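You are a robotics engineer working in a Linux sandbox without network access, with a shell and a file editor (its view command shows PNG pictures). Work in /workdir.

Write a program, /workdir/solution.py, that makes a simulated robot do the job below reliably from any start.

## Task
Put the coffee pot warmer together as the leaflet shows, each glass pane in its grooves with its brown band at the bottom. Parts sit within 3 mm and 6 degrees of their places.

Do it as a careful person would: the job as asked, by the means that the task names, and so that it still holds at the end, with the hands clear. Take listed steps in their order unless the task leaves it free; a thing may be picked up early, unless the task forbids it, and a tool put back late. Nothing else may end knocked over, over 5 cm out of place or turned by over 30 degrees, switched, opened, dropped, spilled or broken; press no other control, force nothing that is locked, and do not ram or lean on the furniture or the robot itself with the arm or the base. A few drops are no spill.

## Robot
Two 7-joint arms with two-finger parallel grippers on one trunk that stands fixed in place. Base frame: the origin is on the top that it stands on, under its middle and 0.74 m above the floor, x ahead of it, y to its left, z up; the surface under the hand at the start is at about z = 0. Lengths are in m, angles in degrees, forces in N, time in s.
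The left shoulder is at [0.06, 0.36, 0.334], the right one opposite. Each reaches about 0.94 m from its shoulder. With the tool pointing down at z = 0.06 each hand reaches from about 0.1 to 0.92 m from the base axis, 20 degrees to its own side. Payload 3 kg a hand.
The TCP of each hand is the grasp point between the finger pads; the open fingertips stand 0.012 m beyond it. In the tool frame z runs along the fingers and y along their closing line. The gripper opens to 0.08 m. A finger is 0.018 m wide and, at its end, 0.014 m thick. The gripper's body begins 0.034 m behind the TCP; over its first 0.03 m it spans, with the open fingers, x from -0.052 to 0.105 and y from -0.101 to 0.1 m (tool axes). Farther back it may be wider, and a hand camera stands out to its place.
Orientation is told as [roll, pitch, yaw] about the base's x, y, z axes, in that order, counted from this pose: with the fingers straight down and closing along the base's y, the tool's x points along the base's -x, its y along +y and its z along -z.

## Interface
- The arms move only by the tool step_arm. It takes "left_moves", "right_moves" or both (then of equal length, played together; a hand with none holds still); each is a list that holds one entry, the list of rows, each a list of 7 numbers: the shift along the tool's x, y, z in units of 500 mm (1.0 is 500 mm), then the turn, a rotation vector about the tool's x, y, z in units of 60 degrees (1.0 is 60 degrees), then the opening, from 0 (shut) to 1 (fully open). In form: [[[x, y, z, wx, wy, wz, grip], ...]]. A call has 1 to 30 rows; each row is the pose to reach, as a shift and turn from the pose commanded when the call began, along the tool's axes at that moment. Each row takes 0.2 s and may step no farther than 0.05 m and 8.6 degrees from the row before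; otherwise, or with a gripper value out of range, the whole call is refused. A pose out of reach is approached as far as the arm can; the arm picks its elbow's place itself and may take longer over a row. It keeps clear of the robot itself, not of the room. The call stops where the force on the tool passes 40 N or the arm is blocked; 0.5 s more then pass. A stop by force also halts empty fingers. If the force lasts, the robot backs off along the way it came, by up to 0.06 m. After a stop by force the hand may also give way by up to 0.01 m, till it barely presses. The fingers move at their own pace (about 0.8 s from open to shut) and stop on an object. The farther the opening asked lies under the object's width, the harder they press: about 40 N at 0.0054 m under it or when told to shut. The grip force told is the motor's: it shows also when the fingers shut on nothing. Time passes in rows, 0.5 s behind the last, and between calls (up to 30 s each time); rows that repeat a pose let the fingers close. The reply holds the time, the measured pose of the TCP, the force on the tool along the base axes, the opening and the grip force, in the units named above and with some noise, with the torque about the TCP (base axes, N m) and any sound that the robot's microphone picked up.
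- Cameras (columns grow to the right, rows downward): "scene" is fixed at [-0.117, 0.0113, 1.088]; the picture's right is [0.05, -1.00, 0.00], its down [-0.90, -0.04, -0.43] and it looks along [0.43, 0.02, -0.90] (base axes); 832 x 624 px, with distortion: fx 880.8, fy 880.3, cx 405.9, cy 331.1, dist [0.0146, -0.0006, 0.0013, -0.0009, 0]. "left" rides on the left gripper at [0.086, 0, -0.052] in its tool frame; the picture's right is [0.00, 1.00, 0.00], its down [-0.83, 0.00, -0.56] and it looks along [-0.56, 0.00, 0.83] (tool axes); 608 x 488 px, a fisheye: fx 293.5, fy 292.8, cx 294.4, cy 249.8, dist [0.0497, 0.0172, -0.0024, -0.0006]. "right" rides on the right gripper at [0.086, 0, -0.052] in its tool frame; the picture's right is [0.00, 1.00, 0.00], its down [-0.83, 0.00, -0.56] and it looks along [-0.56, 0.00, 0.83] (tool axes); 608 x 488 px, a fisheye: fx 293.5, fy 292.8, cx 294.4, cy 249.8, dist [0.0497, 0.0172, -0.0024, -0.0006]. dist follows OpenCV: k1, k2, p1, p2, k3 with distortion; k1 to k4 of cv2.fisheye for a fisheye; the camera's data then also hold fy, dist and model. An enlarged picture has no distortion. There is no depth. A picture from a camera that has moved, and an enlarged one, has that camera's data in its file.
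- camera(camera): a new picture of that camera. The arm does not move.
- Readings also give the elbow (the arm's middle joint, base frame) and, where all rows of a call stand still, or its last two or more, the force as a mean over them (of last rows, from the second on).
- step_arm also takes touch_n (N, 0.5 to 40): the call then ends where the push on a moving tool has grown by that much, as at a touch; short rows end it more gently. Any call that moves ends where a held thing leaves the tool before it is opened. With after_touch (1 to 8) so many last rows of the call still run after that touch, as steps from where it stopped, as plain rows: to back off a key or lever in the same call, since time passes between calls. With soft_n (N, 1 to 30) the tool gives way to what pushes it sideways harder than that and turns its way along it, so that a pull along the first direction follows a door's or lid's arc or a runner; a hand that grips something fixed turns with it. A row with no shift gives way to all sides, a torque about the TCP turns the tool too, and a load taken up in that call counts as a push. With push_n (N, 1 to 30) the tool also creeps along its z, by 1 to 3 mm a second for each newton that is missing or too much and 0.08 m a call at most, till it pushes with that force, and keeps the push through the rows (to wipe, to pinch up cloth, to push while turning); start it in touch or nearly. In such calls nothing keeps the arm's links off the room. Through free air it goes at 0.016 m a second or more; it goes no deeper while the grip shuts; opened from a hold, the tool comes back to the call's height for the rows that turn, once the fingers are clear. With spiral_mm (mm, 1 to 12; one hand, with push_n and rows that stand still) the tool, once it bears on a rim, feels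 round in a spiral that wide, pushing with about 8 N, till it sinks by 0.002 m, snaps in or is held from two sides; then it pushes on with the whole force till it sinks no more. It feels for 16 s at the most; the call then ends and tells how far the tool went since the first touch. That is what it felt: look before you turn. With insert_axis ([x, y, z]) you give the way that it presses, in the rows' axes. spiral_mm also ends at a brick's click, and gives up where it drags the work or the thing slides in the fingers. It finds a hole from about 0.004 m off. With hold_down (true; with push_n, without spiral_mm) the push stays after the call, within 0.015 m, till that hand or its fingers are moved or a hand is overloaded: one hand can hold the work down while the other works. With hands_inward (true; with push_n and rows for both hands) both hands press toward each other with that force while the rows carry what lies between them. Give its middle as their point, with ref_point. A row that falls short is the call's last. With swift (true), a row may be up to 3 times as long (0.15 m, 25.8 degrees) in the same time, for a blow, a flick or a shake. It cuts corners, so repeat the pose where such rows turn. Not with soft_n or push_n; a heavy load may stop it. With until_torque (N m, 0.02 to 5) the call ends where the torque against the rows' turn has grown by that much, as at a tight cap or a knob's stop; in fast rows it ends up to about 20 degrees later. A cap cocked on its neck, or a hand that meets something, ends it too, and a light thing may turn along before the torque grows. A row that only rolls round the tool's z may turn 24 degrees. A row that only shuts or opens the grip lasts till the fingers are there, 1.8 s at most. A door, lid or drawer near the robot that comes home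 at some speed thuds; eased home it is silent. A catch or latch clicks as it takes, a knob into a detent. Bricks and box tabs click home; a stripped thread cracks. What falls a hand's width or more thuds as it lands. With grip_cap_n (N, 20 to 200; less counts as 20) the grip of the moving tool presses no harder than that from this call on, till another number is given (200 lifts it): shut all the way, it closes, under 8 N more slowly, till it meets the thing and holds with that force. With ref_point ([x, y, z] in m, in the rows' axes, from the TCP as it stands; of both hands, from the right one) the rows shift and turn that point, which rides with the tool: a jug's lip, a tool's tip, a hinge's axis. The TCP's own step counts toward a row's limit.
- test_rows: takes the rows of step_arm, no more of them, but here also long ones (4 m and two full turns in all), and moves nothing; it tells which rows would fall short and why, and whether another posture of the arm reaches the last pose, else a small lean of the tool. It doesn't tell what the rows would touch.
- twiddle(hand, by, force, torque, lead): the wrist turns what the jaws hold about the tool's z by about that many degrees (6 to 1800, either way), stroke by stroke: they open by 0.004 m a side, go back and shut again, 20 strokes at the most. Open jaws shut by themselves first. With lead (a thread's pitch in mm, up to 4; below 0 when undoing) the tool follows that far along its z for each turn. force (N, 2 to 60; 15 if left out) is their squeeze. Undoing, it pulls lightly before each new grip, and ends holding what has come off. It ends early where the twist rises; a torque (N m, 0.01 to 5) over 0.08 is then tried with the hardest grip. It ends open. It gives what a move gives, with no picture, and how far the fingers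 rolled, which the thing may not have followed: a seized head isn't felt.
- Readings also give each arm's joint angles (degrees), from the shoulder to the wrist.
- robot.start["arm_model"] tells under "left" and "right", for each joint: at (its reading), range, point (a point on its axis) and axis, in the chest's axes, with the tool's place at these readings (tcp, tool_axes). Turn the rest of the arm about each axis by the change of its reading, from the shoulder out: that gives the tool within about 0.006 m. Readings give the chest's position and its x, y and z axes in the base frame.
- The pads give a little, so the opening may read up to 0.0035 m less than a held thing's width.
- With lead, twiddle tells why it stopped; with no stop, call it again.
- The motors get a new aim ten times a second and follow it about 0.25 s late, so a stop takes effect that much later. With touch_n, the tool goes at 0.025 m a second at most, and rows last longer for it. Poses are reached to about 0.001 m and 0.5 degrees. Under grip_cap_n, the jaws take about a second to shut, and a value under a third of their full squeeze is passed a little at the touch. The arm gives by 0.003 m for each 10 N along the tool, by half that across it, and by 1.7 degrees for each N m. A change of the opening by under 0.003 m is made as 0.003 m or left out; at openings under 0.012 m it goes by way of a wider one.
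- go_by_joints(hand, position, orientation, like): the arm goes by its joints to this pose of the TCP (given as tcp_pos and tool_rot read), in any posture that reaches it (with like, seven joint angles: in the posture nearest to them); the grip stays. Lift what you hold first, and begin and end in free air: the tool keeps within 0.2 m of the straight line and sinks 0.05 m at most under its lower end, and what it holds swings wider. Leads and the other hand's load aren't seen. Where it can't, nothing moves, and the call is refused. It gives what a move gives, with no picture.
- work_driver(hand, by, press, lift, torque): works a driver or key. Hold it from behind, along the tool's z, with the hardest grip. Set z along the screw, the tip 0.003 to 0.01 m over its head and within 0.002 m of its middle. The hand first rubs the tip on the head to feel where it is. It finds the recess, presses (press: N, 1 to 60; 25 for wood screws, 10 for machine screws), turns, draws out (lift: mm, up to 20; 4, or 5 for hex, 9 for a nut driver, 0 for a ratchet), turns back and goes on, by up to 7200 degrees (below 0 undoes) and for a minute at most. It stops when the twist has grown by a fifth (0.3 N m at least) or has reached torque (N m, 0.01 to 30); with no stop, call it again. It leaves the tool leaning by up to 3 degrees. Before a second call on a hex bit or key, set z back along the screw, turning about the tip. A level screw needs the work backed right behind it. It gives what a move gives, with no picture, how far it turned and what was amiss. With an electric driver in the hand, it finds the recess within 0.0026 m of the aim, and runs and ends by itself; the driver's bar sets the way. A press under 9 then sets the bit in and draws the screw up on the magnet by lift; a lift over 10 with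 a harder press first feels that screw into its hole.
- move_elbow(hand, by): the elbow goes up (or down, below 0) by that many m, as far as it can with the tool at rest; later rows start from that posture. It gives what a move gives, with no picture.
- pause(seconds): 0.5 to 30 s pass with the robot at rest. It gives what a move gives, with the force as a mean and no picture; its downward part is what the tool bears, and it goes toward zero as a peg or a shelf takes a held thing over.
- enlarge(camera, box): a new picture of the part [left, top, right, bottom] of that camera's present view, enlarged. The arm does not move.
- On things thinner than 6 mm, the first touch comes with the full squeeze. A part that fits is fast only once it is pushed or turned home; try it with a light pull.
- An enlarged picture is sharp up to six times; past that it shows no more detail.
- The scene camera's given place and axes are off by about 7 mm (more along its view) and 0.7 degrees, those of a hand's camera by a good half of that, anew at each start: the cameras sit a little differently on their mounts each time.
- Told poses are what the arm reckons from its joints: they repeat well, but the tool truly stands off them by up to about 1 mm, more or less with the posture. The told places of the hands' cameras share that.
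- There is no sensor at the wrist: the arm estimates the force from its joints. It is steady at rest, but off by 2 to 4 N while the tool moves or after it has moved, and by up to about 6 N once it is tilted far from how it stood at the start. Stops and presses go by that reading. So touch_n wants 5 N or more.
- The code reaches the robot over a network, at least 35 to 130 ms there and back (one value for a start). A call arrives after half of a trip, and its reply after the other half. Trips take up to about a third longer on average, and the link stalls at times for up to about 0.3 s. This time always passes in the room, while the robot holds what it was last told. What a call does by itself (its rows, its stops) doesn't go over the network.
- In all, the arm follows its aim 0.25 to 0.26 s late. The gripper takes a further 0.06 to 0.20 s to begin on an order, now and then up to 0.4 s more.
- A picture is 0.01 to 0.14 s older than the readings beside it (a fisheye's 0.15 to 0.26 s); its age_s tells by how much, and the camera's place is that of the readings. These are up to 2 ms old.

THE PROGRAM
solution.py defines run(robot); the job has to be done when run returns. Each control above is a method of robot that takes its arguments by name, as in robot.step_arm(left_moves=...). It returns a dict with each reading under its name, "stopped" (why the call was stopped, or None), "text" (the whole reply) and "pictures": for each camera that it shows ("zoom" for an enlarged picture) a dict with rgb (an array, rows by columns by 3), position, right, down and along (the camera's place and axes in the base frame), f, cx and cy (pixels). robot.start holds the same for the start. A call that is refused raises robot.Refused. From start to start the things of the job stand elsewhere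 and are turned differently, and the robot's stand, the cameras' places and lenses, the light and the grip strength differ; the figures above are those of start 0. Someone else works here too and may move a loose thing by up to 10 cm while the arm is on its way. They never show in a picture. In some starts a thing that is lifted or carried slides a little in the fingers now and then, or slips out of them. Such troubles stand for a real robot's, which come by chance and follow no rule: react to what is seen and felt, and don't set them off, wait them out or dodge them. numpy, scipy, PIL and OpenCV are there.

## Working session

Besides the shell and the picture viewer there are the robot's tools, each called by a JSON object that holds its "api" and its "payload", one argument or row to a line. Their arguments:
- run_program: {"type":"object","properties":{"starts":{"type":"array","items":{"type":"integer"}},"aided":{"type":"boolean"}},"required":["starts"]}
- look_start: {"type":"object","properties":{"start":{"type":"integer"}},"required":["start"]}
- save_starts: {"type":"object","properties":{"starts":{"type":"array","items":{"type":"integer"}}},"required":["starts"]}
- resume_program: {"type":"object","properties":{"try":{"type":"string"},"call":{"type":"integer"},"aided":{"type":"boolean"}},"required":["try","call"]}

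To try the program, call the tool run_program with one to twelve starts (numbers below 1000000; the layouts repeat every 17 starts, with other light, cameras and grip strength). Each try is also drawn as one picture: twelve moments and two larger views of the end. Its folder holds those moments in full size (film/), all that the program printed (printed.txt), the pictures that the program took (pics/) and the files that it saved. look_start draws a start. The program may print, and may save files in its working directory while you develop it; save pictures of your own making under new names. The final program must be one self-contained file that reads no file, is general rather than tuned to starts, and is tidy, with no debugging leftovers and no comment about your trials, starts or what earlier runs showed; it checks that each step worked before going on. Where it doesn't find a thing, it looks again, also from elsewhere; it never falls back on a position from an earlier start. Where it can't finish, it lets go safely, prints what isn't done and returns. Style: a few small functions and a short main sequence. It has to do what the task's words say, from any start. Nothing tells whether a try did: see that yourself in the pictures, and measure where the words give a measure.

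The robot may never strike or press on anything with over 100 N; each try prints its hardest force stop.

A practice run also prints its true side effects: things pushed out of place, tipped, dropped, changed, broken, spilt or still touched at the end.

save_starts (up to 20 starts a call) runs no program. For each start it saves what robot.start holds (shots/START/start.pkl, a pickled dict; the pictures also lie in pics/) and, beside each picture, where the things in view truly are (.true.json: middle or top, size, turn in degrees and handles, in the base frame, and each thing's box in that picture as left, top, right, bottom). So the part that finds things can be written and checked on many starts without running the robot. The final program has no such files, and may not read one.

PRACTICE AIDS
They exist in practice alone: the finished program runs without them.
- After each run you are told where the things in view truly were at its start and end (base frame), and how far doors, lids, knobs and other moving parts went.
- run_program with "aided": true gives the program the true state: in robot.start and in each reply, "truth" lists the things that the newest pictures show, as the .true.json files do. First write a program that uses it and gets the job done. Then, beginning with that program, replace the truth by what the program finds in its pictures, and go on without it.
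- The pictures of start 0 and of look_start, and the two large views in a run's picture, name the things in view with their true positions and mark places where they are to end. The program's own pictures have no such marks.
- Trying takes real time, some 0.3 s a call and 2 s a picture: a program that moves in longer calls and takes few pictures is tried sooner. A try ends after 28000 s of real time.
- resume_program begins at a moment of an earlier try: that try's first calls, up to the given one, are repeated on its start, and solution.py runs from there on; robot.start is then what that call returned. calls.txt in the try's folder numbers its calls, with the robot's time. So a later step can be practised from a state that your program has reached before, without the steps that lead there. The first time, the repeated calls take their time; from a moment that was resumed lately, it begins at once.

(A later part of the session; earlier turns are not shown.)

```bash
cd /workdir && cat src/1_geometry.py src/2_vision.py
```

```text
"""Puts the coffee pot warmer together with the two arms and their hand cameras.

Lengths are in mm and angles in degrees. A pose is a 4x4 matrix; a part's own frame has its
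origin in the middle of its foot, x along its length and z up.
"""
from collections import Counter
from contextlib import suppress
from dataclasses import dataclass, field, replace
from itertools import chain, islice, product
from operator import attrgetter, itemgetter

import cv2
import numpy as np
from numpy.linalg import inv, norm
from scipy.ndimage import maximum_filter1d
from scipy.optimize import least_squares
from scipy.spatial.transform import Rotation


class Trouble(Exception):
    """A step that did not work."""


# ------------------------------------------------------------------ geometry

def pose(x=0, y=0, z=0, rx=0, ry=0, rz=0):
    """A shift and a rotation vector as a pose; arrays give a stack of poses."""
    values = np.stack(np.broadcast_arrays(x, y, z, rx, ry, rz), -1).astype(float)
    rows = values.reshape(-1, 6)
    T = np.tile(np.eye(4), (len(rows), 1, 1))
    T[:, :3, :3] = Rotation.from_rotvec(rows[:, 3:], degrees=True).as_matrix()
    T[:, :3, 3] = rows[:, :3]
    return T.reshape(values.shape[:-1] + (4, 4))


def twist(T):
    """The shift and rotation vector of a pose."""
    return np.concatenate([T[..., :3, 3], Rotation.from_matrix(T[..., :3, :3]).as_rotvec(degrees=True)], -1)


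def raised(T, height):
    return pose(z=height) @ T


def level(T, z):
    """The pose stood upright at that height."""
    return pose(*T[:2, 3], z, rz=np.degrees(np.arctan2(T[1, 0], T[0, 0])))


def placed(T, points):
    return points @ T[..., :3, :3].swapaxes(-1, -2) + T[..., None, :3, 3]


def grid(*axes):
    return np.stack(np.meshgrid(*axes, indexing='ij'), -1).reshape(-1, len(axes))


def box(x, y, z):
    """A box as its low and high corner; a single number is a half width."""
    return np.sort(np.array([(-s, s) if np.isscalar(s) else s for s in (x, y, z)], float).T, 0)


def line(a, b, step=3):
    """Samples of an edge: each is a point and the edge's direction there."""
    a, b = np.array(a, float), np.array(b, float)
    n = int(np.ceil(norm(b - a) / step))
    return np.c_[a + np.outer(np.arange(n) + .5, b - a) / n, np.tile((b - a) / norm(b - a), (n, 1))]


def loop(corners, step=3):
    return np.vstack([line(a, b, step) for a, b in zip(corners, np.roll(corners, -1, 0))])


def rectangle(x, y, z, step=3):
    return loop([(x, y, z), (-x, y, z), (-x, -y, z), (x, -y, z)], step)


def ring(r, z, x=0, y=0, n=60):
    a = np.arange(n) * 2 * np.pi / n
    return np.c_[x + r * np.cos(a), y + r * np.sin(a), np.full(n, z), -np.sin(a), np.cos(a), 0 * a]


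def fourfold(edges=(), boxes=()):
    """Edges and boxes with their mirror images in x and y."""
    signs = np.array(list(product((1, -1), (1, -1), (1,))))
    return ([e * np.tile(s, 2) for e in edges for s in signs],
            [np.sort(b * s, 0) for b in boxes for s in signs])


@dataclass(eq=False)
class Thing:
    """A thing's edges, its solid boxes and upright tubes, spots that have its colour,
    spots beyond it that have not, edges that tell its foot from its top, the room that a
    passing hand leaves it, how far it may lean where it stands, and its pose."""
    name: str
    edges: list = ()
    boxes: list = ()
    tubes: list = ()
    colour: str = 'any'
    spots: list = ((0, 0, 0),)
    beyond: list = ()
    mark: list = ()
    berth: float = 10
    sway: float = 0
    at: np.ndarray = field(default_factory=pose)

    def __post_init__(self):
        self.edges = np.vstack([np.zeros((0, 6)), *self.edges])
        self.spots = np.array(self.spots, float)

    def put(self, at):
        return replace(self, edges=[self.edges], at=at)

    def points(self):
        return placed(self.at, self.edges[:, :3])

    def offset(self, at):
        """How far the thing's edges would move, at the most, if it went to that pose."""
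        return norm(self.put(at).points() - self.points(), axis=1).max()

    def hulls(self):
        return [*self.boxes, *[box(r1, r1, (z0, z1)) for _, r1, z0, z1 in self.tubes]]

    def on_side(self):
        """The pose in which it lies on its side."""
        return pose(z=np.vstack(self.hulls())[:, 1].max(), rx=90)

    def lies(self):
        return self.at[2, 2] < .7

    def freedoms(self, shift, lift, tilt, turn, sway):
        """Amounts along the table, upward, of tilt and of turn as the six freedoms in the thing's own frame."""
        if self.lies():
            return shift, lift, shift, tilt, turn, tilt
        return shift, shift, lift, tilt + sway * self.sway, tilt, tilt if self.tubes else turn

    def lift_over(self, points):
        """How far each set of points has to rise to pass over the thing."""
        upright = inv(level(self.at, 0))
        x, y, z = np.moveaxis(placed(upright, points), -1, 0)
        hulls = np.sort(placed(upright @ self.at, np.array(self.hulls())), 1) + [[-self.berth], [self.berth]]
        return np.max([((x > low[0]) & (x < high[0]) & (y > low[1]) & (y < high[1])) * (high[2] - z)
                       for low, high in hulls], (0, -1))

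    def distance(self, points):
        """How far the points are from the thing: zero inside it, and only roughly beyond 20 mm."""
        corners = np.vstack(self.hulls())
        p = placed(inv(self.at), points.reshape(-1, 3))
        distance = norm(p - np.clip(p, corners.min(0), corners.max(0)), axis=1)
        p = p[distance < 20]
        r, z = np.hypot(p[:, 0], p[:, 1]), p[:, 2]
        gaps = [norm(p - np.clip(p, low, high), axis=1) for low, high in self.boxes]
        gaps += [np.hypot(r - np.clip(r, r0, r1), z - np.clip(z, z0, z1)) for r0, r1, z0, z1 in self.tubes]
        distance[distance < 20] = np.min(gaps, 0)
        return distance.reshape(points.shape[:-1])

    def hides(self, points, eye, skin=.2):
        """Which of the points the thing hides from the eye."""
        hidden = np.zeros(len(points), bool)
        p = placed(inv(self.at), points)
        ray = placed(inv(self.at), eye[None]) - p + 1e-7
        for low, high in self.boxes:
            a, b = (low + skin - p) / ray, (high - skin - p) / ray
            hidden |= np.minimum(np.maximum(a, b).min(1), 1) > np.maximum(np.minimum(a, b).max(1), 0)
        for r0, r1, z0, z1 in self.tubes:
            t0, t1 = np.sort(np.clip([(z0 + skin - p[:, 2]) / ray[:, 2], (z1 - skin - p[:, 2]) / ray[:, 2]], 0, 1), 0)
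            nearest = np.clip(-(p * ray)[:, :2].sum(1) / (ray[:, :2] ** 2).sum(1), t0, t1)
            r = [norm((p + t[:, None] * ray)[:, :2], axis=1) for t in (nearest, t0, t1)]
            hidden |= (t1 > t0) & (r[0] < r1 - skin) & (np.maximum(r[1], r[2]) > r0 + skin)
        return hidden


def clearance(points, things):
    """The least distance between the things and each set of points."""
    return np.min([np.full(points.shape[:-2], np.inf), *[thing.distance(points).min(-1) for thing in things]], 0)


# ------------------------------------------------------------------ the things of the job

def make_base():
    post = np.array([(73, 53), (57, 53), (57, 47.6), (61.5, 47.6), (61.5, 42.4), (57, 42.4), (57, 37),
                     (62.4, 37), (62.4, 41.5), (67.6, 41.5), (67.6, 37), (73, 37)])
    edges, boxes = fourfold(
        [loop(np.c_[post, np.full(12, 84)], 2), loop(np.c_[post, np.full(12, 14)], 4),
         *[line((*post[k], 14), (*post[k], 84), 6) for k in (0, 1, 2, 5, 6, 7, 10, 11)],
         line((0, 61, 14), (78, 61, 14)), line((81, 0, 14), (81, 58, 14)),
         line((0, 61, 0), (78, 61, 0), 6), line((81, 0, 0), (81, 58, 0), 6)],
        [box((57, 73), (47.6, 53), (0, 84)), box((67.6, 73), (37, 53), (0, 84)), box((61.5, 73), (41.5, 53), (0, 84)),
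         box((57, 62.4), (37, 42.4), (0, 84)), box((63.7, 70.3), (43.7, 50.3), (84, 93.2))])
    return Thing('base', edges + [ring(23.9, 14)], boxes + [box(81, 61, (0, 14))],
                 colour='brown', spots=[(35, 0, 14), (-35, 0, 14), (0, 40, 14), (0, -40, 14)])


def make_frame():
    inner = np.array([(0, 48), (3, 48), (3, 36), (56, 36), (56, 3), (68, 3), (68, 0)])
    edges, boxes = fourfold(
        [*[line((*a, 16), (*b, 16), 2) for a, b in zip(inner, inner[1:])], ring(4.1, 16, 67, 47, 16),
         line((0, 55, 16), (73, 55, 16)), line((75, 0, 16), (75, 53, 16)),
         line((0, 55, 0), (73, 55, 0), 5), line((75, 0, 0), (75, 53, 0), 5),
         line((0, 36, 0), (56, 36, 0), 5), line((56, 0, 0), (56, 36, 0), 5)],
        [box((-1, 75), (36, 55), (0, 16)), box((56, 75), (-1, 55), (0, 16))])
    return Thing('frame', edges, boxes, colour='brown',
                 spots=[(30, 45, 16), (-30, -45, 16), (65, -20, 16), (-65, 20, 16)])


def make_plate(name, outline, mark, half, colour, sway=0):
    """An upright pane or bar from its outline and its mark in x and z, and half its thickness."""
    (x, z), foot = np.max(outline, 0), np.min(outline, 0)[1]
    edges = [loop([(a, y, b) for a, b in outline], 2) for y in (half, -half)]
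    edges += [line((a, -1.2, b), (a, 1.2, b), .3) for a, b in outline]
    mark = [line((a, half, b), (c, half, d), 1) for (a, b), (c, d) in zip(mark, mark[1:])]
    return Thing(name, edges, [box(x, half, (foot, z))], colour=colour, sway=sway, mark=np.vstack(mark),
                 spots=[(k * x, 0, z) for k in (.2, -.2, .8, -.8, .5, -.5)], beyond=[(x + 9, 0, z), (-x - 9, 0, z)])


def make_pane(name, x, colour):
    return make_plate(name, [(x, .1), (x, 67.9), (-x, 67.9), (-x, .1)], [(x, 13.5), (-x, 13.5)], 2, colour, sway=7)


def make_bar(name, x, notched, plain):
    notch = notched + np.sign(plain - notched) * 9.4
    side = [(3.1, notch), (3.1, notched), (x, notched), (x, plain)]
    outline = side + [(-a, b) for a, b in side[::-1]]
    return make_plate(name, outline, outline[-2:] + outline[:2], 2.5, 'brass')


def make_leaflet():
    edges = [line((-210, -96, 1), (210, -96, 1), 8), *[line((x, -96, 1), (x, 0, 134), 8) for x in (-210, 210)]]
    steps = [box(210, (y, 96), (0, (y + 96) * 1.38)) for y in range(-93, 96, 9)]
    spots = [(x, -94, 4) for x in (0, -100, 100, -195, 195)]
    return Thing('leaflet', edges, steps, colour='white', spots=spots, berth=40)


def make_things():
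    slots = [line((x, -35, 14), (x, 35, 14)) for x in (-23, -17, 17, 23)]
    round_spots = lambda r, z: [(r, 0, z), (-r, 0, z), (0, r, z), (0, -r, z)]
    things = [
        make_base(), make_frame(), make_leaflet(),
        Thing('bar stand', [rectangle(38, 35, 14), *slots],
              [box(x, 35, (0, 14)) for x in ((-38, -23), 17, (23, 38))],
              colour='beech', spots=[(0, 0, 14), (31, 20, 14), (-31, -20, 14)]),
        *[make_pane(f'long pane {k}', 60.9, 'orange') for k in (1, 2)],
        *[make_pane(f'short pane {k}', 40.9, 'green') for k in (1, 2)],
        Thing('cup', [ring(23, 12), ring(21, 12), ring(19.9, 10.75), ring(22.8, 0)],
              tubes=[(21, 22.8, 0, 12), (19.9, 22.8, 0, 10.75), (-1, 22.8, 0, 4)],
              colour='brass', spots=round_spots(18, 9)),
        Thing('tealight', [ring(19, 16), ring(19, 0, n=30)], tubes=[(-1, 19, 0, 16)],
              colour='white', spots=round_spots(11, 16)),
        make_bar('long bar', 67.3, 17.8, .2), make_bar('short bar', 47.3, .2, 17.8),
        Thing('chimney', [ring(23.6, 45.3), *[ring(26.6, z) for z in (1, 5, 41, 45.1)]],
              tubes=[(23.6, 26.3, 0, 45.4)], spots=[(0, 0, 46)])]
    return {thing.name: thing for thing in things}


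def make_pane_stand(panes):
    """The stand under the four panes."""
    at = panes[0].at.copy()
    at[:3, 3] = np.mean([pane.at[:3, 3] for pane in panes], 0) * (1, 1, 0)
    return Thing('pane stand', boxes=[box(32, 76, (0, 20))], at=at)


def make_robot(margin=0):
    """The pole and the two arms' columns."""
    column = [(-1, 88 + margin, 0, 60), (-1, 75 + 1.8 * margin, 0, 145), (-1, 65 + margin / 2, 0, 250), (-1, 98, 250, 420)]
    return [Thing('pole', boxes=[box((-200, 75), 30, (70, 140))], tubes=[(-1, 52, 0, 330)]),
            *[Thing('column', tubes=column, at=pose(60, y)) for y in (360, -360)]]


def hand_boxes(opening):
    """The hand in the tool frame: six boxes for the fingers, then the body, the camera and the wrist."""
    y = opening / 2
    fingers = [box(9, s * np.array(span), z) for s in (1, -1)
               for span, z in (((y, y + 14), (-8, 12)), ((y + 1, y + 21), (-18, -8)), ((y + 2, y + 27), (-34, -18)))]
    body = [box(22, 102, (-110, -34)), box(31, 102, (-110, -55)), box((72, 108), 15, (-88, -53)), box((30, 80), 8, (-100, -66)),
            box((-53, 0), 18, (-86, -47)), box(46, 46, (-290, -110))]
    return fingers + body


def make_hand(opening):
    """The hand as a thing that the other hand has to keep clear of."""
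    boxes = hand_boxes(opening)
    return Thing('hand', boxes=[*boxes[:6], *np.add(boxes[6:], [[-4], [4]])])


def hand_points(opening):
    """Points on the hand's surface, in the tool frame."""
    points = []
    for low, high in hand_boxes(opening):
        spacing = 6 if high[2] > -20 else 12 if high[2] > -100 else 23
        p = grid(*[np.linspace(a, b, int((b - a) / spacing) + 2) for a, b in zip(low, high)])
        points.append(p[((p == low) | (p == high)).any(1)])
    return np.vstack(points)


# ------------------------------------------------------------------ vision

DIRECTIONS = 12
COLOURS = {
    'any': lambda warm, green, light: light > -9,
    'brown': lambda warm, green, light: (warm > .3) & (warm < 1.1) & (light < .1),
    'beech': lambda warm, green, light: (warm > .5) & (warm < 1.15) & (light > -.3),
    'brass': lambda warm, green, light: (warm > .7) | (warm > .1) & (light > .45),
    'orange': lambda warm, green, light: (warm > .7) & (green < -.25),
    'green': lambda warm, green, light: (green > .05) & (warm + green > .2),
    'white': lambda warm, green, light: (warm > .1) & (warm < .6) & (light > -.1),
}


def camera_pose(picture):
    turn = Rotation.from_matrix(np.c_[picture['right'], picture['down'], picture['along']])
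    return pose(*np.array(picture['position']) * 1000, *turn.as_rotvec(degrees=True))


class View:
    """A pinhole picture from a hand camera, with maps of its edges and colours."""

    def __init__(self, picture, arm):
        self.told = camera_pose(picture)
        self.f, self.centre = picture['f'], np.array([picture['cx'], picture['cy']])
        self.arm, self.hand = arm, Thing('hand', boxes=hand_boxes(arm.width)[:6], at=arm.tool)
        self.rgb = cv2.GaussianBlur(picture['rgb'].astype(np.float32), (0, 0), .9)
        self.image = self.rgb * 100 / np.clip(np.median(self.rgb), 50, 130)
        self.size = np.array(self.rgb.shape[1::-1])
        self.gaps, self.masks = self.edge_maps(), {}

    @property
    def camera(self):
        return self.told @ self.arm.mount

    def edge_maps(self):
        """For each direction, the distance of every pixel from an edge that runs that way."""
        dx, dy = (cv2.Sobel(self.image, cv2.CV_32F, *order) for order in ((1, 0), (0, 1)))
        edges = cv2.Canny(dx.astype(np.int16), dy.astype(np.int16), 12, 24, L2gradient=True) > 0
        way = np.arctan2(2 * (dx * dy).sum(2), (dx * dx - dy * dy).sum(2)) + np.pi
        along = [np.cos(way - 2 * np.pi * k / DIRECTIONS) > .8 for k in range(DIRECTIONS)]
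        gaps = [cv2.distanceTransform(np.uint8(~(edges & a)), cv2.DIST_L2, 3) for a in along]
        return np.minimum(gaps, 250).astype(np.uint8)

    def project(self, points):
        """The pixels of the points, and the mm that a pixel spans at each."""
        p = placed(inv(self.camera), points)
        scale = np.maximum(p[..., 2], 1) / self.f
        return p[..., :2] / scale[..., None] + self.centre, scale

    def pixel(self, uv):
        """Array indices of the pixels, and which of them lie in the picture."""
        index = np.clip(uv + .5, 3, self.size - 4).astype(int)
        return (index[..., 1], index[..., 0]), (abs(index - uv) < 1).all(-1)

    def sees(self, points, things, skin=.2):
        seen = self.pixel(self.project(points)[0])[1]
        for thing in [self.hand, *things]:
            seen[seen] = ~thing.hides(points[seen], self.camera[:3, 3], skin)
        return seen

    def colour_vote(self, points, colour):
        """1 where the colour (judged against the table's) is at a point, -1 where not, 0 outside the picture."""
        if colour not in self.masks:
            r, g, b = np.log((self.rgb + 4) / self.arm.table_colour).transpose(2, 0, 1)
            self.masks[colour] = cv2.dilate(np.uint8(COLOURS[colour](r - b, g - r, (r + g + b) / 3)), np.ones((5, 5)))
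        index, inside = self.pixel(self.project(points)[0])
        return inside * np.where(self.masks[colour][index], 1, -1)

    def edge_hits(self, edges, poses, slack):
        """For each pose, how many edge samples meet a picture edge and how many are in the picture."""
        uv, scale = self.project(placed(poses, edges[:, :3]))
        step = self.project(placed(poses, edges[:, :3] + edges[:, 3:]))[0] - uv
        way = np.rint(np.arctan2(step[..., 1], step[..., 0]) * DIRECTIONS / np.pi).astype(int) % DIRECTIONS
        index, inside = self.pixel(uv)
        hits = np.clip(1 - (self.gaps[(way, *index)] / (slack / scale + 1)) ** 2, 0, 1)
        return np.array([(hits * inside).sum(-1), inside.sum(-1)])

    def level_edges(self, points):
        """From 0 to 1: how clearly a short level edge shows at each point."""
        slope = norm(cv2.blur(cv2.Sobel(self.image, cv2.CV_32F, 0, 1, scale=.125), (7, 1)), axis=2)
        ridge = np.maximum(slope - cv2.blur(slope, (1, 11)), 0) ** 2
        index, inside = self.pixel(self.project(points)[0])
        return np.where(inside, maximum_filter1d(ridge / (ridge + 2.25), 3, axis=0)[index], .2)

    def edge_points(self, edges, at, slack):
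        """The picture's edge next to each sample: its pixel, its normal, a weight and the slack in pixels."""
        uv, scale = self.project(placed(at, edges[:, :3]))
        along = self.project(placed(at, edges[:, :3] + edges[:, 3:]))[0] - uv
        along /= norm(along, axis=1, keepdims=True) + 1e-9
        normal, spread = along[:, ::-1] * (1, -1), np.clip(slack / scale, 1, 10)[:, None]
        reach = int(2.5 * spread.max()) + 3
        steps = np.arange(-reach, reach + 1)
        across = uv[:, None] + steps[:, None] * normal[:, None]
        profile = np.mean([cv2.remap(self.image, np.float32(across + k * along[:, None]), None, cv2.INTER_CUBIC)
                           for k in (-2, 0, 2)], 0)
        slope = norm(profile[:, 2:] - profile[:, :-2], axis=2)
        before, here, after = slope[:, :-2], slope[:, 1:-1], slope[:, 2:]
        peak = (here >= after) & (here > before)
        offset = steps[2:-2] + peak * (after - before) / np.maximum(4 * here - 2 * after - 2 * before, 1e-6)
        weight = peak * here ** 2 / (here ** 2 + 64) * np.exp(-.5 * (offset / spread) ** 2)
        best = np.arange(len(uv)), weight.argmax(1)
        return uv + offset[best][:, None] * normal, normal, weight[best], spread[:, 0]


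def visible_edges(thing, view, others):
    return thing.edges[view.sees(thing.points(), [thing, *others])]


def rank(poses, edges, views, slack, samples):
    """The poses, sorted by the share of the edges that the pictures bear out."""
    edges, scores = edges[np.linspace(0, len(edges) - 1, samples).astype(int)], []
    for part in np.array_split(poses, len(poses) // 4000 + 1):
        hits, count = sum(view.edge_hits(edges, part, slack) for view in views)
        scores.append(hits / (count + .3 * samples))
    return poses[np.argsort(-np.concatenate(scores), kind='stable')]


def fit(thing, view, others, play):
    """Fits the thing's pose to the picture, each freedom within about its play.

    Gives the pose and its support: the share of the thing's visible edges that were found.
    """
    x = np.zeros(6)
    for slack in (1, .7, .5, .35, .25, .15, .15):
        trials = thing.at @ pose(*(x + np.eye(7, 6, -1) * .01).T)
        edges = visible_edges(thing.put(trials[0]), view, others)
        if len(edges) < 12:
            return thing.at, 0
        found, normal, weight, spread = view.edge_points(edges, trials[0], slack)
        miss = ((found - view.project(placed(trials, edges[:, :3]))[0]) * normal).sum(-1) * weight ** .5 / spread
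        slopes = np.r_[(miss[0] - miss[1:]).T / .01, np.eye(6) / play]
        x += np.linalg.lstsq(slopes, np.r_[miss[0], -x / play], rcond=None)[0]
    return thing.at @ pose(*x), weight.sum() / (len(weight) + 10)


def settle(thing, view, others, reach, play):
    """The best pose within reach (in each freedom) of the thing's, and its support."""
    edges, at, reach = visible_edges(thing, view, others), thing.at, np.array(reach, float)
    while len(edges) and reach[:3].max() > 1:
        shifts = grid(*[np.linspace(-r, r, 7 if r else 1) for r in reach])
        shifts = shifts[np.argsort(norm(shifts, axis=1))]
        at = rank(at @ pose(*shifts.T), edges, [view], reach[:3].max() / 3, 150)[0]
        reach /= 2
    return fit(thing.put(at), view, others, play)


def finger_slips(n=4000):
    """Moves of a part in the fingers (along the pads, down, a tilt) and their odds: it stays, slides or pivots."""
    random = np.random.default_rng(0)
    moves = [random.normal(0, spread, (n, 3)) + np.outer(random.random(n), (0, slide, 0))
             for spread, slide in (((1, 1, .35), 0), ((1, 1, .5), 20), ((3, 3, 5), 6))]
    return np.vstack(moves), np.repeat((.8, .15, .05), n)


def find_in_fingers(part, view):
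    """The pose of a held part that may have slipped since it was taken, and its support."""
    sideways = np.array((.01, 1, .01, .5, .01, .01 if part.tubes else .5))
    part, tool = part.put(fit(part, view, [], sideways)[0]), view.hand.at
    moved = lambda move: raised(tool @ pose(move[..., 0], ry=move[..., 2]) @ inv(tool) @ part.at, -move[..., 1])
    edges, (moves, odds) = visible_edges(part, view, []), finger_slips()
    across = edges[abs(edges[:, 4]) > .9, :3]
    odds = odds * np.exp(.75 * view.level_edges(placed(moved(moves), across[::len(across) // 41 + 1])).sum(1))
    median = [values[order][np.searchsorted(np.cumsum(odds[order]), odds.sum() / 2)]
              for values, order in zip(moves.T, np.argsort(moves.T))]
    move = np.average(moves, 0, odds * (norm(moves - median, axis=1) < 3) + 1e-12)
    return fit(part.put(moved(move)), view, [], (1, 1, 1, 1, 1, .01) if part.tubes else sideways)


def by_its_mark(plate, view):
    """Of the two poses in which a flat plate has the same outline, the one that its band or notch bears out."""
    poses = plate.at, plate.at @ pose(z=plate.boxes[0][:, 2].sum(), ry=180)
    return max(poses, key=lambda at: view.edge_points(plate.mark, at, 1)[2].mean())


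def colour_share(thing, views, others):
    """The share of the thing's spots that show its colour."""
    spots = placed(thing.at, thing.spots)
    votes = np.array([view.colour_vote(spots, thing.colour) * view.sees(spots, others, -3) for view in views])
    return min((votes > 0).any(0).sum() / max(votes.any(0).sum(), len(spots) * .5), 1)


def guesses(thing, views, others, area):
    """Poses in the area (rows of x and y) where the thing's colour and outline show, best first."""
    anchors = np.c_[area, np.full(len(area), placed(thing.at, thing.spots)[0, 2])]
    likely = np.zeros(len(anchors), bool)
    for view in views:
        match = view.colour_vote(anchors, thing.colour) > 0
        likely[match] |= view.sees(anchors[match], others, -3)
    rest = pose(*-placed(thing.at, thing.spots)[0, :2]) @ thing.at
    yaws = np.arange(0, 180 if thing.lies() else 1, 8) if thing.tubes else np.arange(0, 360, 4)
    poses = (pose(*anchors[likely, :2].T)[:, None] @ pose(rz=yaws) @ rest).reshape(-1, 4, 4)
    for spot, sign in [*product(thing.spots[1:4], [1]), *product(thing.beyond, [-1])]:
        points = placed(poses, np.array([spot]))[:, 0]
        poses = poses[sign * sum(view.colour_vote(points, thing.colour) for view in views) >= 0]
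    points = thing.points()
    hidden = [thing.hides(points, thing.at[:3, 3] + eye) for eye in grid((-200, 200), (-200, 200), (500,))]
    outline = thing.edges[np.sum(hidden, 0) < 2]
    poses = rank(poses, outline, views, 4, 20)[:8000]
    poses = poses[clearance(placed(poses, thing.spots), others) > 3]
    return rank(poses, outline, views, 3, 100)


def search(thing, views, others, area):
    """Looks for the thing all over the area; gives the best pose and its support."""
    poses, best = guesses(thing, views, others, area), (thing.at, 0)
    reach, play = thing.freedoms(5, 0, 0, 3, 0), thing.freedoms(3, .3, .1, 3, .3)
    for _ in range(10):
        if not len(poses):
            break
        guess = thing.put(poses[0])
        shown = np.array([len(visible_edges(guess, view, others)) for view in views]) ** 2 + 1e-6
        fits = [settle(guess, view, others, reach, play) for view in views]
        support = np.array([found[1] for found in fits])
        at = fits[np.argmax(support * shown)][0]
        share = colour_share(thing.put(at), views, others)
        best = max(best, (at, np.average(support, weights=shown) * share), key=itemgetter(1))
        poses = poses[norm(poses[:, :2, 3] - poses[0, :2, 3], axis=1) > 9]
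    return best


def mount_error(views, poses):
    """The change of the camera's mount that makes all views show the base at one place, and that place."""
    corners = grid((-70, 70), (-50, 50), (0, 84))
    cameras = np.array([view.camera for view in views])

    def misfit(x):
        seen = placed(cameras @ pose(*x[:6]) @ inv(cameras) @ poses, corners)
        return np.r_[(seen - placed(pose(x[6], x[7], rz=x[8]), corners)).ravel(), x[:6] * (.05, .05, .05, .5, .5, .5)]

    x = least_squares(misfit, np.r_[np.zeros(6), twist(poses[0])[[0, 1, 5]]], loss='soft_l1', f_scale=.3).x
    return pose(*x[:6]), pose(x[6], x[7], rz=x[8])
```

```bash
cd /workdir && cat src/3_arm.py src/4_plan.py
```

```text
# ------------------------------------------------------------------ one arm

DOWN = pose(ry=180)
HEADROOM = 126
JITTER = np.repeat((.2, .1), 3)


def subdivide(waypoints, step, turn=8):
    poses = []
    for a, b in zip(waypoints, waypoints[1:]):
        change = twist(inv(a) @ b)
        n = int(max(norm(change[:3]) / step, norm(change[3:]) / turn)) + 1
        poses.extend(a @ pose(*np.outer(change, np.arange(1, n + 1) / n)))
    return np.array(poses)


class Arm:
    """An arm with its gripper and camera. `aim` is the commanded pose of the tool, `tool` the measured one."""

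    def __init__(self, robot, side, things):
        self.robot, self.side, self.things, self.sign = robot, side, things, 1 if side == 'left' else -1
        self.model = {key: np.array(value) for key, value in robot.start['arm_model'][side].items()}
        self.chest = np.array(robot.start['chest position'])
        self.shoulder = (self.model['point'][0] + self.chest)[:2] * 1000
        self.read(robot.start)
        self.aim, self.opening = self.tool, 80
        self.lens = robot.start['pictures'][side]
        self.eye = inv(self.tool) @ camera_pose(self.lens)
        self.mount, self.table_colour = pose(), None

    def read(self, reply):
        self.tool = pose(*np.array(reply[f'{self.side}_tcp_pos']) * 1000)
        turn = Rotation.from_euler('xyz', reply[f'{self.side}_tool_rot'], degrees=True)
        self.tool[:3, :3] = turn.as_matrix() @ DOWN[:3, :3]
        self.width = reply[f'{self.side}_gripper_width'] * 1000
        self.joints = np.array(reply[f'{self.side}_joint angles'])
        self.force = norm(reply[f'{self.side}_contact_force'])
        return reply

    def forward(self, joints):
        """The tool poses for rows of joint angles, and each joint's point and axis."""
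        T, points, axes = pose(np.zeros(len(joints))), [], []
        for angle, point, axis in zip((joints - self.model['at']).T, self.model['point'], self.model['axis']):
            point = (point + self.chest) * 1000
            points.append(placed(T, point[None])[:, 0])
            axes.append(T[:, :3, :3] @ axis)
            T = T @ pose(*point, *np.outer(axis, angle)) @ pose(*-point)
        tool = pose(*(self.model['tcp'] + self.chest) * 1000)
        tool[:3, :3] = self.model['tool_axes'].T
        return T @ tool, np.stack(points, 1), np.stack(axes, 1)

    def inverse(self, poses):
        """Joint angles with the elbow on top, and how far they stay from the joints' ends."""
        poses = poses.reshape(-1, 4, 4)
        joints, free = np.tile([0., 10, 0, 125, 0, 60, 0], (len(poses), 1)), [0, 1, 3, 4, 5, 6]
        out = poses[:, :2, 3] - self.shoulder
        joints[:, 0] = np.degrees(np.arctan2(out[:, 1], out[:, 0])) * self.model['axis'][0, 2]
        for _ in range(20):
            T, points, axes = self.forward(joints)
            miss = np.c_[(poses - T)[:, :3, 3], 5 * twist(poses @ inv(T))[:, 3:]]
            slopes = np.dstack([np.radians(np.cross(axes, T[:, None, :3, 3] - points)), 5 * axes])[:, free]
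            change = np.linalg.solve(slopes @ slopes.swapaxes(1, 2) + .03 * np.eye(6), slopes @ miss[..., None])
            joints[:, free] += np.clip(change[..., 0], -30, 30)
        joints[:, 6] = (joints[:, 6] + 225) % 360 - 225
        low, high = self.model['range'].T
        margin = np.minimum(np.minimum(joints - low, high - joints).min(1), joints[:, 3] - 38)
        return joints, np.where(norm(miss, axis=1) < 1, margin, -90)

    def rows(self, poses):
        steps, last = twist(inv(self.aim) @ poses), np.zeros(3)
        for turn in steps[:, 3:]:
            turn[:] = last = min(turn, turn * (1 - 360 / (norm(turn) + 1e-9)), key=lambda w: norm(w - last))
        rows = np.c_[steps[:, :3] / 500, steps[:, 3:] / 60, np.full(len(steps), self.opening / 80)]
        return {f'{self.side}_moves': [rows.tolist()]}

    def move(self, *waypoints, step=40, **limits):
        """Goes along straight lines; False if the tool was stopped or fell short."""
        poses = subdivide([self.aim, *waypoints], step)
        for part in np.array_split(poses, len(poses) // 30 + 1):
            stopped = self.read(self.robot.step_arm(**self.rows(part), **limits))['stopped']
            way = subdivide([self.aim, *part], .2, .2) if stopped else part[-1:]
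            misses = norm(twist(inv(way) @ self.tool), axis=1)
            pressing = not stopped and self.force > 8 and misses.min() < 15
            self.aim = way[misses.argmin()] if misses.min() < 5 or pressing else self.tool
            if stopped or misses.min() >= 5:
                return False
        return True

    def held_up(self):
        return self.tool[2, 3] - self.aim[2, 3]

    def reaches(self, waypoints):
        try:
            return 'fall short' not in self.robot.test_rows(**self.rows(np.array(waypoints)))['text']
        except self.robot.Refused:
            return False

    def crowding(self, poses):
        """From 0 to 1: how near the wrist is to the other arm's shoulder."""
        wrist = poses[:, :2, 3] - 180 * poses[:, :2, 2]
        return np.clip((300 - norm(wrist - self.shoulder * (1, -1), axis=1)) / 100, 0, 1)

    def drawn_in(self, T):
        """The pose moved high up and to a radius at which the arm can swing round freely."""
        out = T[:2, 3] - self.shoulder
        return pose(*out * (np.clip(norm(out), 330, 430) / norm(out) - 1), max(300 - T[2, 3], 0)) @ T

    def travel(self, goal):
        """Takes the empty hand over the things to the goal."""
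        return self.move(*self.route(self.aim, goal, hand_points(self.width), self.things.values()), goal)

    def swing(self, goal):
        """Goes high above the table by the joints, ending with the elbow on top."""
        via = goal
        if norm((goal - self.aim)[:3, 3]) > 30:
            via = self.drawn_in(goal)
            self.travel(self.drawn_in(self.aim))
        if self.tool[2, 3] < 230:
            return False
        turn = Rotation.from_matrix((via @ DOWN)[:3, :3]).as_euler('xyz', degrees=True)
        try:
            self.read(self.robot.go_by_joints(hand=self.side, position=(via[:3, 3] / 1000).tolist(),
                                              orientation=turn.tolist(), like=self.inverse(via)[0][0].tolist()))
        except self.robot.Refused:
            return False
        self.aim = via if norm(twist(inv(via) @ self.tool)) < 5 else self.tool
        return self.aim is goal or self.aim is via and self.move(goal)

    def park(self):
        spot = pose(-40, 735 * self.sign, 340, rz=105 * self.sign) @ DOWN
        if norm(twist(inv(spot) @ self.tool)) > 5 and not self.swing(spot):
            self.travel(spot)

    def turn_aside(self):
        """Turns the hand about the plumb line, toward the middle of the wrist's range."""
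        turn = 75 * np.sign(self.model['range'][6].mean() - self.joints[6])
        self.move(pose(*self.aim[:3, 3], rz=turn) @ pose(*-self.aim[:3, 3]) @ self.aim)

    def route(self, start, goal, points, things):
        """Waypoints from above the start to above the goal, round the shoulder and with the points
        (tool frame) over the things."""
        share, ends = np.linspace(0, 1, 41)[:, None], np.array([start, goal])
        out, joints = ends[:, :2, 3] - self.shoulder, self.inverse(ends)[0]
        polar = np.c_[np.arctan2(out[:, 1], out[:, 0]), norm(out, axis=1), ends[:, 2, 3]]
        bearing, radius, height = (polar[0] + share * (polar[1] - polar[0])).T
        radius += (420 - radius) * np.sin(np.pi * share[:, 0]) * min(np.ptp(bearing) ** 2, 1)
        way = self.forward(joints[0] + share * (joints[1] - joints[0]))[0]
        way[:, :3, 3] = np.c_[self.shoulder + radius[:, None] * np.c_[np.cos(bearing), np.sin(bearing)], height]
        way[[0, -1]] = ends
        swept = placed(way, points)
        needed = maximum_filter1d(np.max([0 * height, *[thing.lift_over(swept) for thing in things]], 0), 9)
        wanted = np.maximum(HEADROOM * (1 - self.crowding(way)), 30) - swept[..., 2].min(1)
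        return raised(way, np.maximum(needed, wanted))[::4]

    def grip(self, opening):
        """Moves the fingers and waits till they stand still."""
        self.opening = opening
        for _ in range(4):
            before = self.width
            self.read(self.robot.step_arm(**self.rows(np.array([self.aim] * 2))))
            if abs(self.width - before) < .5:
                break

    def raise_elbow(self):
        if abs(self.joints[2]) > 20:
            with suppress(self.robot.Refused):
                self.read(self.robot.move_elbow(hand=self.side, by=.2))

    def look(self, points):
        """A sharp picture that frames the points, as far as the lens takes them in."""
        self.read(self.robot.pause(seconds=.5))
        drift = twist(inv(self.aim) @ self.tool)
        self.aim = self.aim @ pose(*drift - np.clip(drift / 2, -JITTER, JITTER))
        p = placed(inv(self.tool @ self.eye @ self.mount), points)
        across = norm(p[:, :2], axis=1, keepdims=True) + 1e-9
        angle = np.minimum(np.arctan2(across, p[:, 2:]), 1)
        uv = p[:, :2] / across * angle * (1 + self.lens['dist'][0] * angle ** 2) * self.lens['f']
        uv = np.clip(uv, -195, 195) + (self.lens['cx'], self.lens['cy'])
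        middle, half = (uv.min(0) + uv.max(0)) / 2, np.maximum(np.ptp(uv, axis=0) / 2 + 12, 70)
        middle = np.clip(middle, half, self.lens['rgb'].shape[1::-1] - half)
        frame = [*map(int, middle - half), *map(int, middle + half)]
        view = View(self.robot.enlarge(camera=self.side, box=frame)['pictures']['zoom'], self)
        if self.table_colour is None:
            self.table_colour = np.median(view.rgb.reshape(-1, 3), 0) + 4
        return view


# ------------------------------------------------------------------ choosing a grasp

LEANS = (0, 12, -12, 24, 35, 45, 55, -24, -35)
ALL_LEANS = tuple(range(-42, 67, 6))
KEEP_OUT = make_robot(16)


@dataclass(eq=False)
class Step:
    """A step of the leaflet: where the part goes on the base and how it may be held."""
    part: str
    goal: np.ndarray
    depth: float      # from where the part begins to enter down to its seat
    width: float      # of the part between the fingers
    opening: float
    holds: list       # x and y of the fingers on the part, and the height of their tips
    guide: str = 'base'
    drop: float = 0   # it is let go this far above its seat
    leans: tuple = LEANS
    spins: tuple = (0, 180)   # turns about its z that leave the part as it was
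    skews: tuple = (0,)       # by which the closing fingers may turn the part
    rest: np.ndarray = field(default_factory=pose)   # the part's pose in which the holds are told


def holds_along(reach, tips):
    return [(x * reach, 0, tip) for tip in tips for x in sorted(np.linspace(-1, 1, 11), key=abs)]


ROUND = dict(leans=LEANS[:5], spins=tuple(np.arange(0, 360, 7.5)))
PANE = dict(depth=70, width=4, opening=17, holds=[(x, 0, tip) for tip in (51, 56) for x in (0, 12, -12, 25, -25)])
BAR = dict(width=5, opening=28, guide='frame', skews=(0, 13, -13, 25, -25, 40, -40))
STEPS = [
    Step('cup', pose(z=10.4), 3.6, 46, 59, [(0, 0, 2.2), (0, 0, 5.3)], **ROUND),
    Step('tealight', pose(z=14.4), 8, 38, 51, [(0, 0, 2.2), (0, 0, 8.5)], 'cup', drop=1, **ROUND),
    Step('chimney', pose(z=14), 14.5, 52.8, 66, [(0, 0, 28)], 'cup', **ROUND),
    Step('long pane 1', pose(0, 45, 14), **PANE),
    Step('long pane 2', pose(0, -45, 14), **PANE),
    Step('short pane 1', pose(65, 0, 14, rz=90), **PANE),
    Step('short pane 2', pose(-65, 0, 14, rz=90), **PANE),
    Step('frame', pose(z=84), 9.2, 19, 32, [(x, 45.5, 2.5) for x in (0, 20, -20)], leans=LEANS[:5]),
    Step('long bar', pose(z=90), 10, holds=holds_along(62, (3, 9)), **BAR),
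    Step('short bar', pose(z=90, rz=90), 18, holds=holds_along(42, (3, 9)), **BAR)]


@dataclass(eq=False)
class Plan:
    """The tool takes the part at part.at @ spin @ grasp and sets it down at goal @ grasp."""
    cost: float
    arm: Arm
    spin: np.ndarray
    grasp: np.ndarray
    goal: np.ndarray


def grasps(step, flips):
    """Tool poses in the part's frame, how the closing fingers turn the part, and a cost for each."""
    hold, flip, lean, skew = grid(np.arange(len(step.holds)), flips, step.leans, step.skews).T
    holds = np.array(step.holds)[hold]
    (x, y, tip), sin, cos = holds.T, np.sin(np.radians(lean)), np.cos(np.radians(lean))
    tools = inv(step.rest) @ pose(x, y, tip + 12 * cos + 9 * abs(sin), rz=flip) @ pose(3 * sin, ry=lean) @ DOWN
    from_camera = np.maximum(x * np.where(flip, 1, -1), 0)
    costs = norm((holds - holds[0]) / (12, 12, 5), axis=1) + abs(lean) / 5 + abs(skew) / 4 + from_camera / 5
    return tools, pose(x, y, rz=skew) @ pose(-x, -y), costs


def strain(arms, tools, points, things):
    """For each arm and tool pose, a cost for nearness to things and to the joints' ends; inf if it won't do."""
    poses = tools.reshape(-1, 4, 4)
    margins = np.array([arm.inverse(np.r_[poses, raised(poses, 115)])[1].reshape(2, -1).min(0) for arm in arms])
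    crowding = np.array([arm.crowding(poses) for arm in arms])
    costs = np.where(margins > 3, 25 / np.clip(margins, 1, 30) + 4 * crowding, np.inf)
    usable = np.isfinite(costs).any(0)
    hand = placed(poses[usable], points)
    intruding = sum((thing.distance(hand) < 4).sum(-1) for thing in KEEP_OUT)
    costs[:, usable] += np.where(intruding < 60, 4 * intruding ** .5, np.inf)
    for weight, least, floor, group in ((15, 4, 4, points[:, 2] < -30), (5, 1.2, -3, points[:, 2] >= -30)):
        room = np.minimum(clearance(hand[:, group], things), 15) * (hand[:, group, 2].min(1) > floor)
        costs[:, usable] += np.where(room > least, weight / (room + .1), np.inf)
    return costs.reshape(len(arms), *tools.shape[:-2])


def plans(arms, step, part, goal, things):
    """Yields the ways to take the part among the things and to set it at the goal, best first."""
    spins, all_grasps = pose(rz=step.spins), grasps(step, (0,) if part.tubes else (0, 180))
    order, points, found = np.argsort(all_grasps[2], kind='stable'), hand_points(step.opening), []
    shut = hand_points(step.width)
    open_and_shut = np.r_[points, shut[shut[:, 2] > -20]]
    for batch in np.array_split(order, len(order) * len(spins) // 200 + 1):
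        tools, skews, costs = (values[batch] for values in all_grasps)
        turns = spins @ skews[:, None]
        jammed = (skews[:, None, 0, 1] != 0) & (clearance(placed(part.at @ turns, part.edges[:, :3]), things) < 2)
        taking = np.where(jammed, np.inf, strain(arms, part.at @ turns @ tools[:, None], points, things))
        if np.isfinite(taking).any():
            setting = strain(arms, raised(goal, step.drop) @ spins @ tools[:, None], open_and_shut, things)
            total = costs[:, None] + taking + setting.min(2, keepdims=True)
            found += [Plan(total[a, g, s], arms[a], turns[g, s], tools[g], goal @ spins[setting[a, g].argmin()])
                      for a, g, s in np.argwhere(np.isfinite(total))]
        found.sort(key=attrgetter('cost'))
        while found and found[0].cost < costs[-1] + 6:
            yield found.pop(0)
    yield from found


def least_cost(options):
    return min([plan.cost for plan in islice(options, 1)], default=np.inf)
```

```bash
cd /workdir && cat dev/build.sh; cat dev/debug_tail.py; cat dev/show.py; cat dev/rep.py; cat dev/brief.sh; ls runs | tail -40
```

```text
#!/bin/sh
# usage: build.sh [final]
cd /workdir; if [ "$1" = final ]; then cat src/[0-9]_*.py > solution.py; else cat src/[0-9]_*.py dev/debug_tail.py > solution.py; fi; python -m py_compile solution.py && wc -l solution.py


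# ---- debugging (dev only)
import pickle as _pk, time as _tm, traceback as _tb
np.set_printoptions(suppress=True, linewidth=200, precision=2)
_L = open('log.txt', 'w', buffering=1); _N = [0]; _S = {'truth': None, 'time': 0, 'calls': 0}
def _log(*a): print(f"[{_S['time']:.0f}s c{_S['calls']}]", *a, file=_L)
class _Rob:
    def __init__(s, r):
        s._r, s.start, s.Refused = r, r.start, r.Refused
        if not {'left', 'right'} <= set(r.start.get('pictures') or {}):
            s.start = dict(r.start, pictures={h: r.camera(camera=h)['pictures'][h] for h in ('left', 'right')})
    def __getattr__(s, n):
        def f(**k):
            _S['calls'] += 1
            try: o = getattr(s._r, n)(**k)
            except s._r.Refused as e: _log('REFUSED', n, str(e)[:150]); raise
            _S['time'] = o.get('time', _S['time']); _S['pic'] = o.get('pictures'); _S['last'] = o if 'left_tcp_pos' in o else _S.get('last')
            if o.get('truth'):
                _S['truth'] = o['truth']; held = _S.get('held', '?')
                for t in o['truth']:
                    if 'pane' in t['name'] and 'stand' not in t['name']: continue
                    c = np.array(t['centre']) * 1000; old = _S.setdefault('pos', {}).get(t['name']); _S['pos'][t['name']] = c
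                    if old is not None and norm(c - old) > 3 and held not in t['name'] and norm(c - old - (0, 0, 16)) > 3: _log('NOTE moved', t['name'], old, c - old, 'tilt', t['tilt'], 'yaw', t['yaw'])
            if o.get('stopped'): _log('STOP', n, o['stopped'], '|', [l for l in o['text'].split('\n') if 'sound' in l or 'heard' in l])
            elif any(w in o['text'] for w in ('sound', 'heard', 'thud', 'click')): _log('SOUND', [l for l in o['text'].split('\n') if any(w in l for w in ('sound', 'heard', 'thud', 'click'))])
            if n == 'test_rows' and 'fall short' in o['text']: _log('test:', o['text'][:170].replace('\n', ' '))
            return o
        return f
_look = Arm.look
def _look2(self, points):
    v = _look(self, points); _N[0] += 1; v.n = _N[0]; o = _S['last']
    _pk.dump({'pic': _S['pic']['zoom'], 'truth': _S['truth'], 'last': {k: x for k, x in o.items() if k != 'pictures'}, 'mount': self.mount, 'table': self.table_colour, 'side': self.side, 'tool': self.tool, 'width': self.width}, open(f'v{v.n:03d}.pkl', 'wb'))
    return v
Arm.look = _look2
_KEY = {'pane stand': 'pane stand', 'base': 'warmer base', 'frame': 'crown', 'leaflet': 'leaflet', 'bar stand': 'bar stand', 'long pane': 'orange', 'short pane': 'green', 'cup': 'candle cup', 'tealight': 'tealight', 'long bar': 'long brass', 'short bar': 'short brass', 'chimney': 'chimney'}
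def _err(t, at):
    c = [o for o in _S['truth'] or [] if _KEY[t.name.rstrip(' 12')] in o['name']]
    if not c: return ''
    mid = placed(at, np.array([[0, 0, t.edges[:, 2].max() / 2]]))[0]
    o = min(c, key=lambda o: norm(np.array(o['centre']) * 1000 - mid))
    return f"err{(mid - np.array(o['centre']) * 1000).round(1)} tilt{o['tilt']}"
_F = []
def _wrap(name):
    f = globals()[name]
    def g(thing, view, *a):
        others = a[0] if a and name != 'find_in_fingers' else []
        _S['depth'] = _S.get('depth', 0) + 1
        try: at, s = f(thing, view, *a)
        finally: _S['depth'] -= 1
        if _S['depth'] == 0:
            v = view[-1] if isinstance(view, list) else view
            _log(f'  v{v.n} {name} {thing.name} {s:.2f} d{twist(inv(thing.at) @ at)}' if name != 'search' else f'  search {thing.name} {s:.2f} at{twist(at)[[0, 1, 2, 5]]}', _err(thing, at))
            if name != 'search': _F.append((v.n, thing.name, thing.at.copy(), at, s, [(o.name, o.at.copy()) for o in others], v.arm.mount, ())); _pk.dump(_F, open('fits.pkl', 'wb'))
        return at, s
    globals()[name] = g
for _n in ('settle', 'fit', 'search', 'find_in_fingers'): _wrap(_n)
def _trace(cls, name, show):
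    f = getattr(cls, name)
    def g(self, *a, **k):
        r = f(self, *a, **k); m = show(self, r, *a, **k)
        if m: _log(m)
        return r
    setattr(cls, name, g)
_trace(Arm, 'grip', lambda s, r, o: f"grip {s.side} {o} -> {s.width:.1f} F{_S['last'][s.side + '_grasp_force']} at{s.tool[:3, 3]}")
_trace(Arm, 'move', lambda s, r, *w, **k: (not r or k.get('step', 40) < 5) and f"    move {r} z{s.aim[2, 3]:.1f} off{s.tool[:3, 3] - s.aim[:3, 3]} goal{s.tool[:3, 3] - w[-1][:3, 3] if not r else ''} F{_S['last'][s.side + '_contact_force']} w{s.width:.1f}" + ('' if r else f' q{s.joints}'))
_trace(Bench, 'calibrate', lambda s, r, arm, b: f'mount {arm.side} {twist(arm.mount)}')
_trace(Job, 'bring', lambda s, r, *a, **k: _S.update(held=_KEY[s.step.part.rstrip(' 12')]))
_trace(Arm, 'raise_elbow', lambda s, r: f'elbow {s.joints}')
_trace(Job, 'see_hold', lambda s, r, v, *a: norm(twist(inv(s.held) @ r)[[0, 2, 4]]) > 2.5 and f"NOTE hold {s.part.name} v{v.n} {twist(inv(s.held) @ r)[[0, 2, 4]]} {_err(s.part, s.arm.tool @ r)}")
_trace(Job, 'set_aside', lambda s, r, st: 'pane' not in st.part and f'NOTE aside {st.part} {r}')
_pr = Job.present
def _pr2(s, spin):
    _S['n', s.step.part] = _S.get(('n', s.step.part), 0) + 1
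    if _S['n', s.step.part] > 1: _log('NOTE retry', s.step.part)
    _pr(s, spin)
Job.present = _pr2
_trace(Job, 'take', lambda s, r, st, p, o: f"TOOK {p.name} {r and (r.arm.side, round(r.cost, 1), twist(r.spin)[5].round(), twist(r.grasp @ DOWN))}")
_trace(Job, 'verify', lambda s, r, st, p: f"FITTED {st.part} {twist(inv(st.goal) @ s.bench.fitted[st.part])}")
_ti = Trouble.__init__
def _ti2(self, *a): _log('TROUBLE', *a); _ti(self, *a)
Trouble.__init__ = _ti2
_run = run
def run(robot):
    t0 = _tm.time()
    try: _run(_Rob(robot))
    except Exception: _log(_tb.format_exc()); raise
    finally: _log(f'real {_tm.time() - t0:.0f}s cpu {_tm.process_time():.0f}s')
"""show.py run vN [vN..] : overlays of the logged fits"""
import sys; sys.path.insert(0,'/workdir/dev')
exec(open('/workdir/dev/off.py').read())
def vload(run,n):
    d=pickle.load(open(f'{run}/v{n:03d}.pkl','rb'))
    a=FakeArm();a.tool,a.width,a.mount,a.table_colour=d['tool'],d['width'],d['mount'],d['table']
    v=View(d['pic'],a);v.raw=d['pic']['rgb'];v.d=d
    return v
def rdir(r): return glob.glob(f'/workdir/runs/{int(r):03d}_*')[0] if str(r).isdigit() else glob.glob(f'/workdir/runs/{int(r.split(":")[0]):03d}_start{r.split(":")[1]}')[0]
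SH=make_things()
if __name__=='__main__':
    run=rdir(sys.argv[1]);F=pickle.load(open(run+'/fits.pkl','rb'));files=[]
    for a in sys.argv[2:]:
        raw=a.endswith('r');n=int(a.rstrip('r'));v=vload(run,n);fs={f[1]:f for f in F if f[0]==n and f[1] in SH}
        im=cv2.resize(v.raw[...,::-1],None,fx=2,fy=2,interpolation=cv2.INTER_CUBIC)
        if not raw:
          for f in fs.values():
            v.arm.mount=f[6];t=SH[f[1]].put(f[3]);others=[SH[k].put(at) for k,at in f[5] if k in SH]
            e=visible_edges(t,v,others)
            if len(e):
                uv=v.project(placed(t.at,e[:,:3]))[0];w=v.edge_points(e,t.at,.15)[2]
                for p,ww in zip(uv,w): cv2.circle(im,tuple(((p+.5)*2*16-8).astype(int)),24,(0,255,0) if ww>.4 else (0,0,255),-1,cv2.LINE_AA,4)
            sp=placed(t.at,t.spots)
            for p,c,s in zip(v.project(sp)[0],v.colour_vote(sp,t.colour),v.sees(sp,others,-3)): cv2.circle(im,tuple((p*2).astype(int)),9,(255,255,0) if c>0 else (255,0,255),2 if s else 1)
        cv2.putText(im,f'v{n}',(10,40),0,1.3,(0,255,255),2)
        files.append(f'/workdir/tmp/s{len(files)}.png');cv2.imwrite(files[-1],im)
    k=len(files);sheet('/workdir/tmp/show.png',files,1 if k==1 else 2 if k<=4 else 3,1200 if k==1 else 800 if k<=4 else 600)
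"""replay helpers"""
import sys,re; B=sys.argv[1:]; sys.argv=['x']
exec(open('/workdir/dev/show.py').read().split("if __name__")[0])
def mounts(run):
    m={}
    for f in sorted(glob.glob(run+'/v*.pkl'))[12:40]:
        d=pickle.load(open(f,'rb'));m[d['side']]=d['mount']
    return m
def views_of(run,ns):
    m=mounts(run);out=[]
    for n in ns:
        v=vload(run,n);v.arm.mount=m.get(v.d['side'],v.arm.mount);v.n=n;out.append(v)
    return out
def true_pose(o): return pose(*np.array(o['centre'][:2])*1000,o['foot_top_z'][0]*1000,rz=o['yaw'])
#!/bin/sh
# brief.sh RUNNO : notable lines of each log
for d in /workdir/runs/$(printf %03d $1)_*; do echo "== $(basename $d) $(tail -1 $d/log.txt)"; grep -E "TROUBLE|STOP|REFUSED|SOUND|move False|NOTE|Error" $d/log.txt | sed 's/the force on the tool changed.*/touch/' | cut -c1-${2:-150} | head -${3:-14}; done
018_start85
018_start86
018_start87
018_start88
018_start89
019_start79
019_start84
020_start84
021_start84
022_start84
023_start84
024_start84
025_start84
026_start79
027_start100
027_start101
027_start90
027_start91
027_start92
027_start93
027_start94
027_start95
027_start96
027_start97
027_start98
027_start99
028_start99
029_start78
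030_start102
030_start103
030_start104
030_start105
030_start106
030_start107
030_start108
030_start109
030_start110
030_start111
030_start112
030_start113
```

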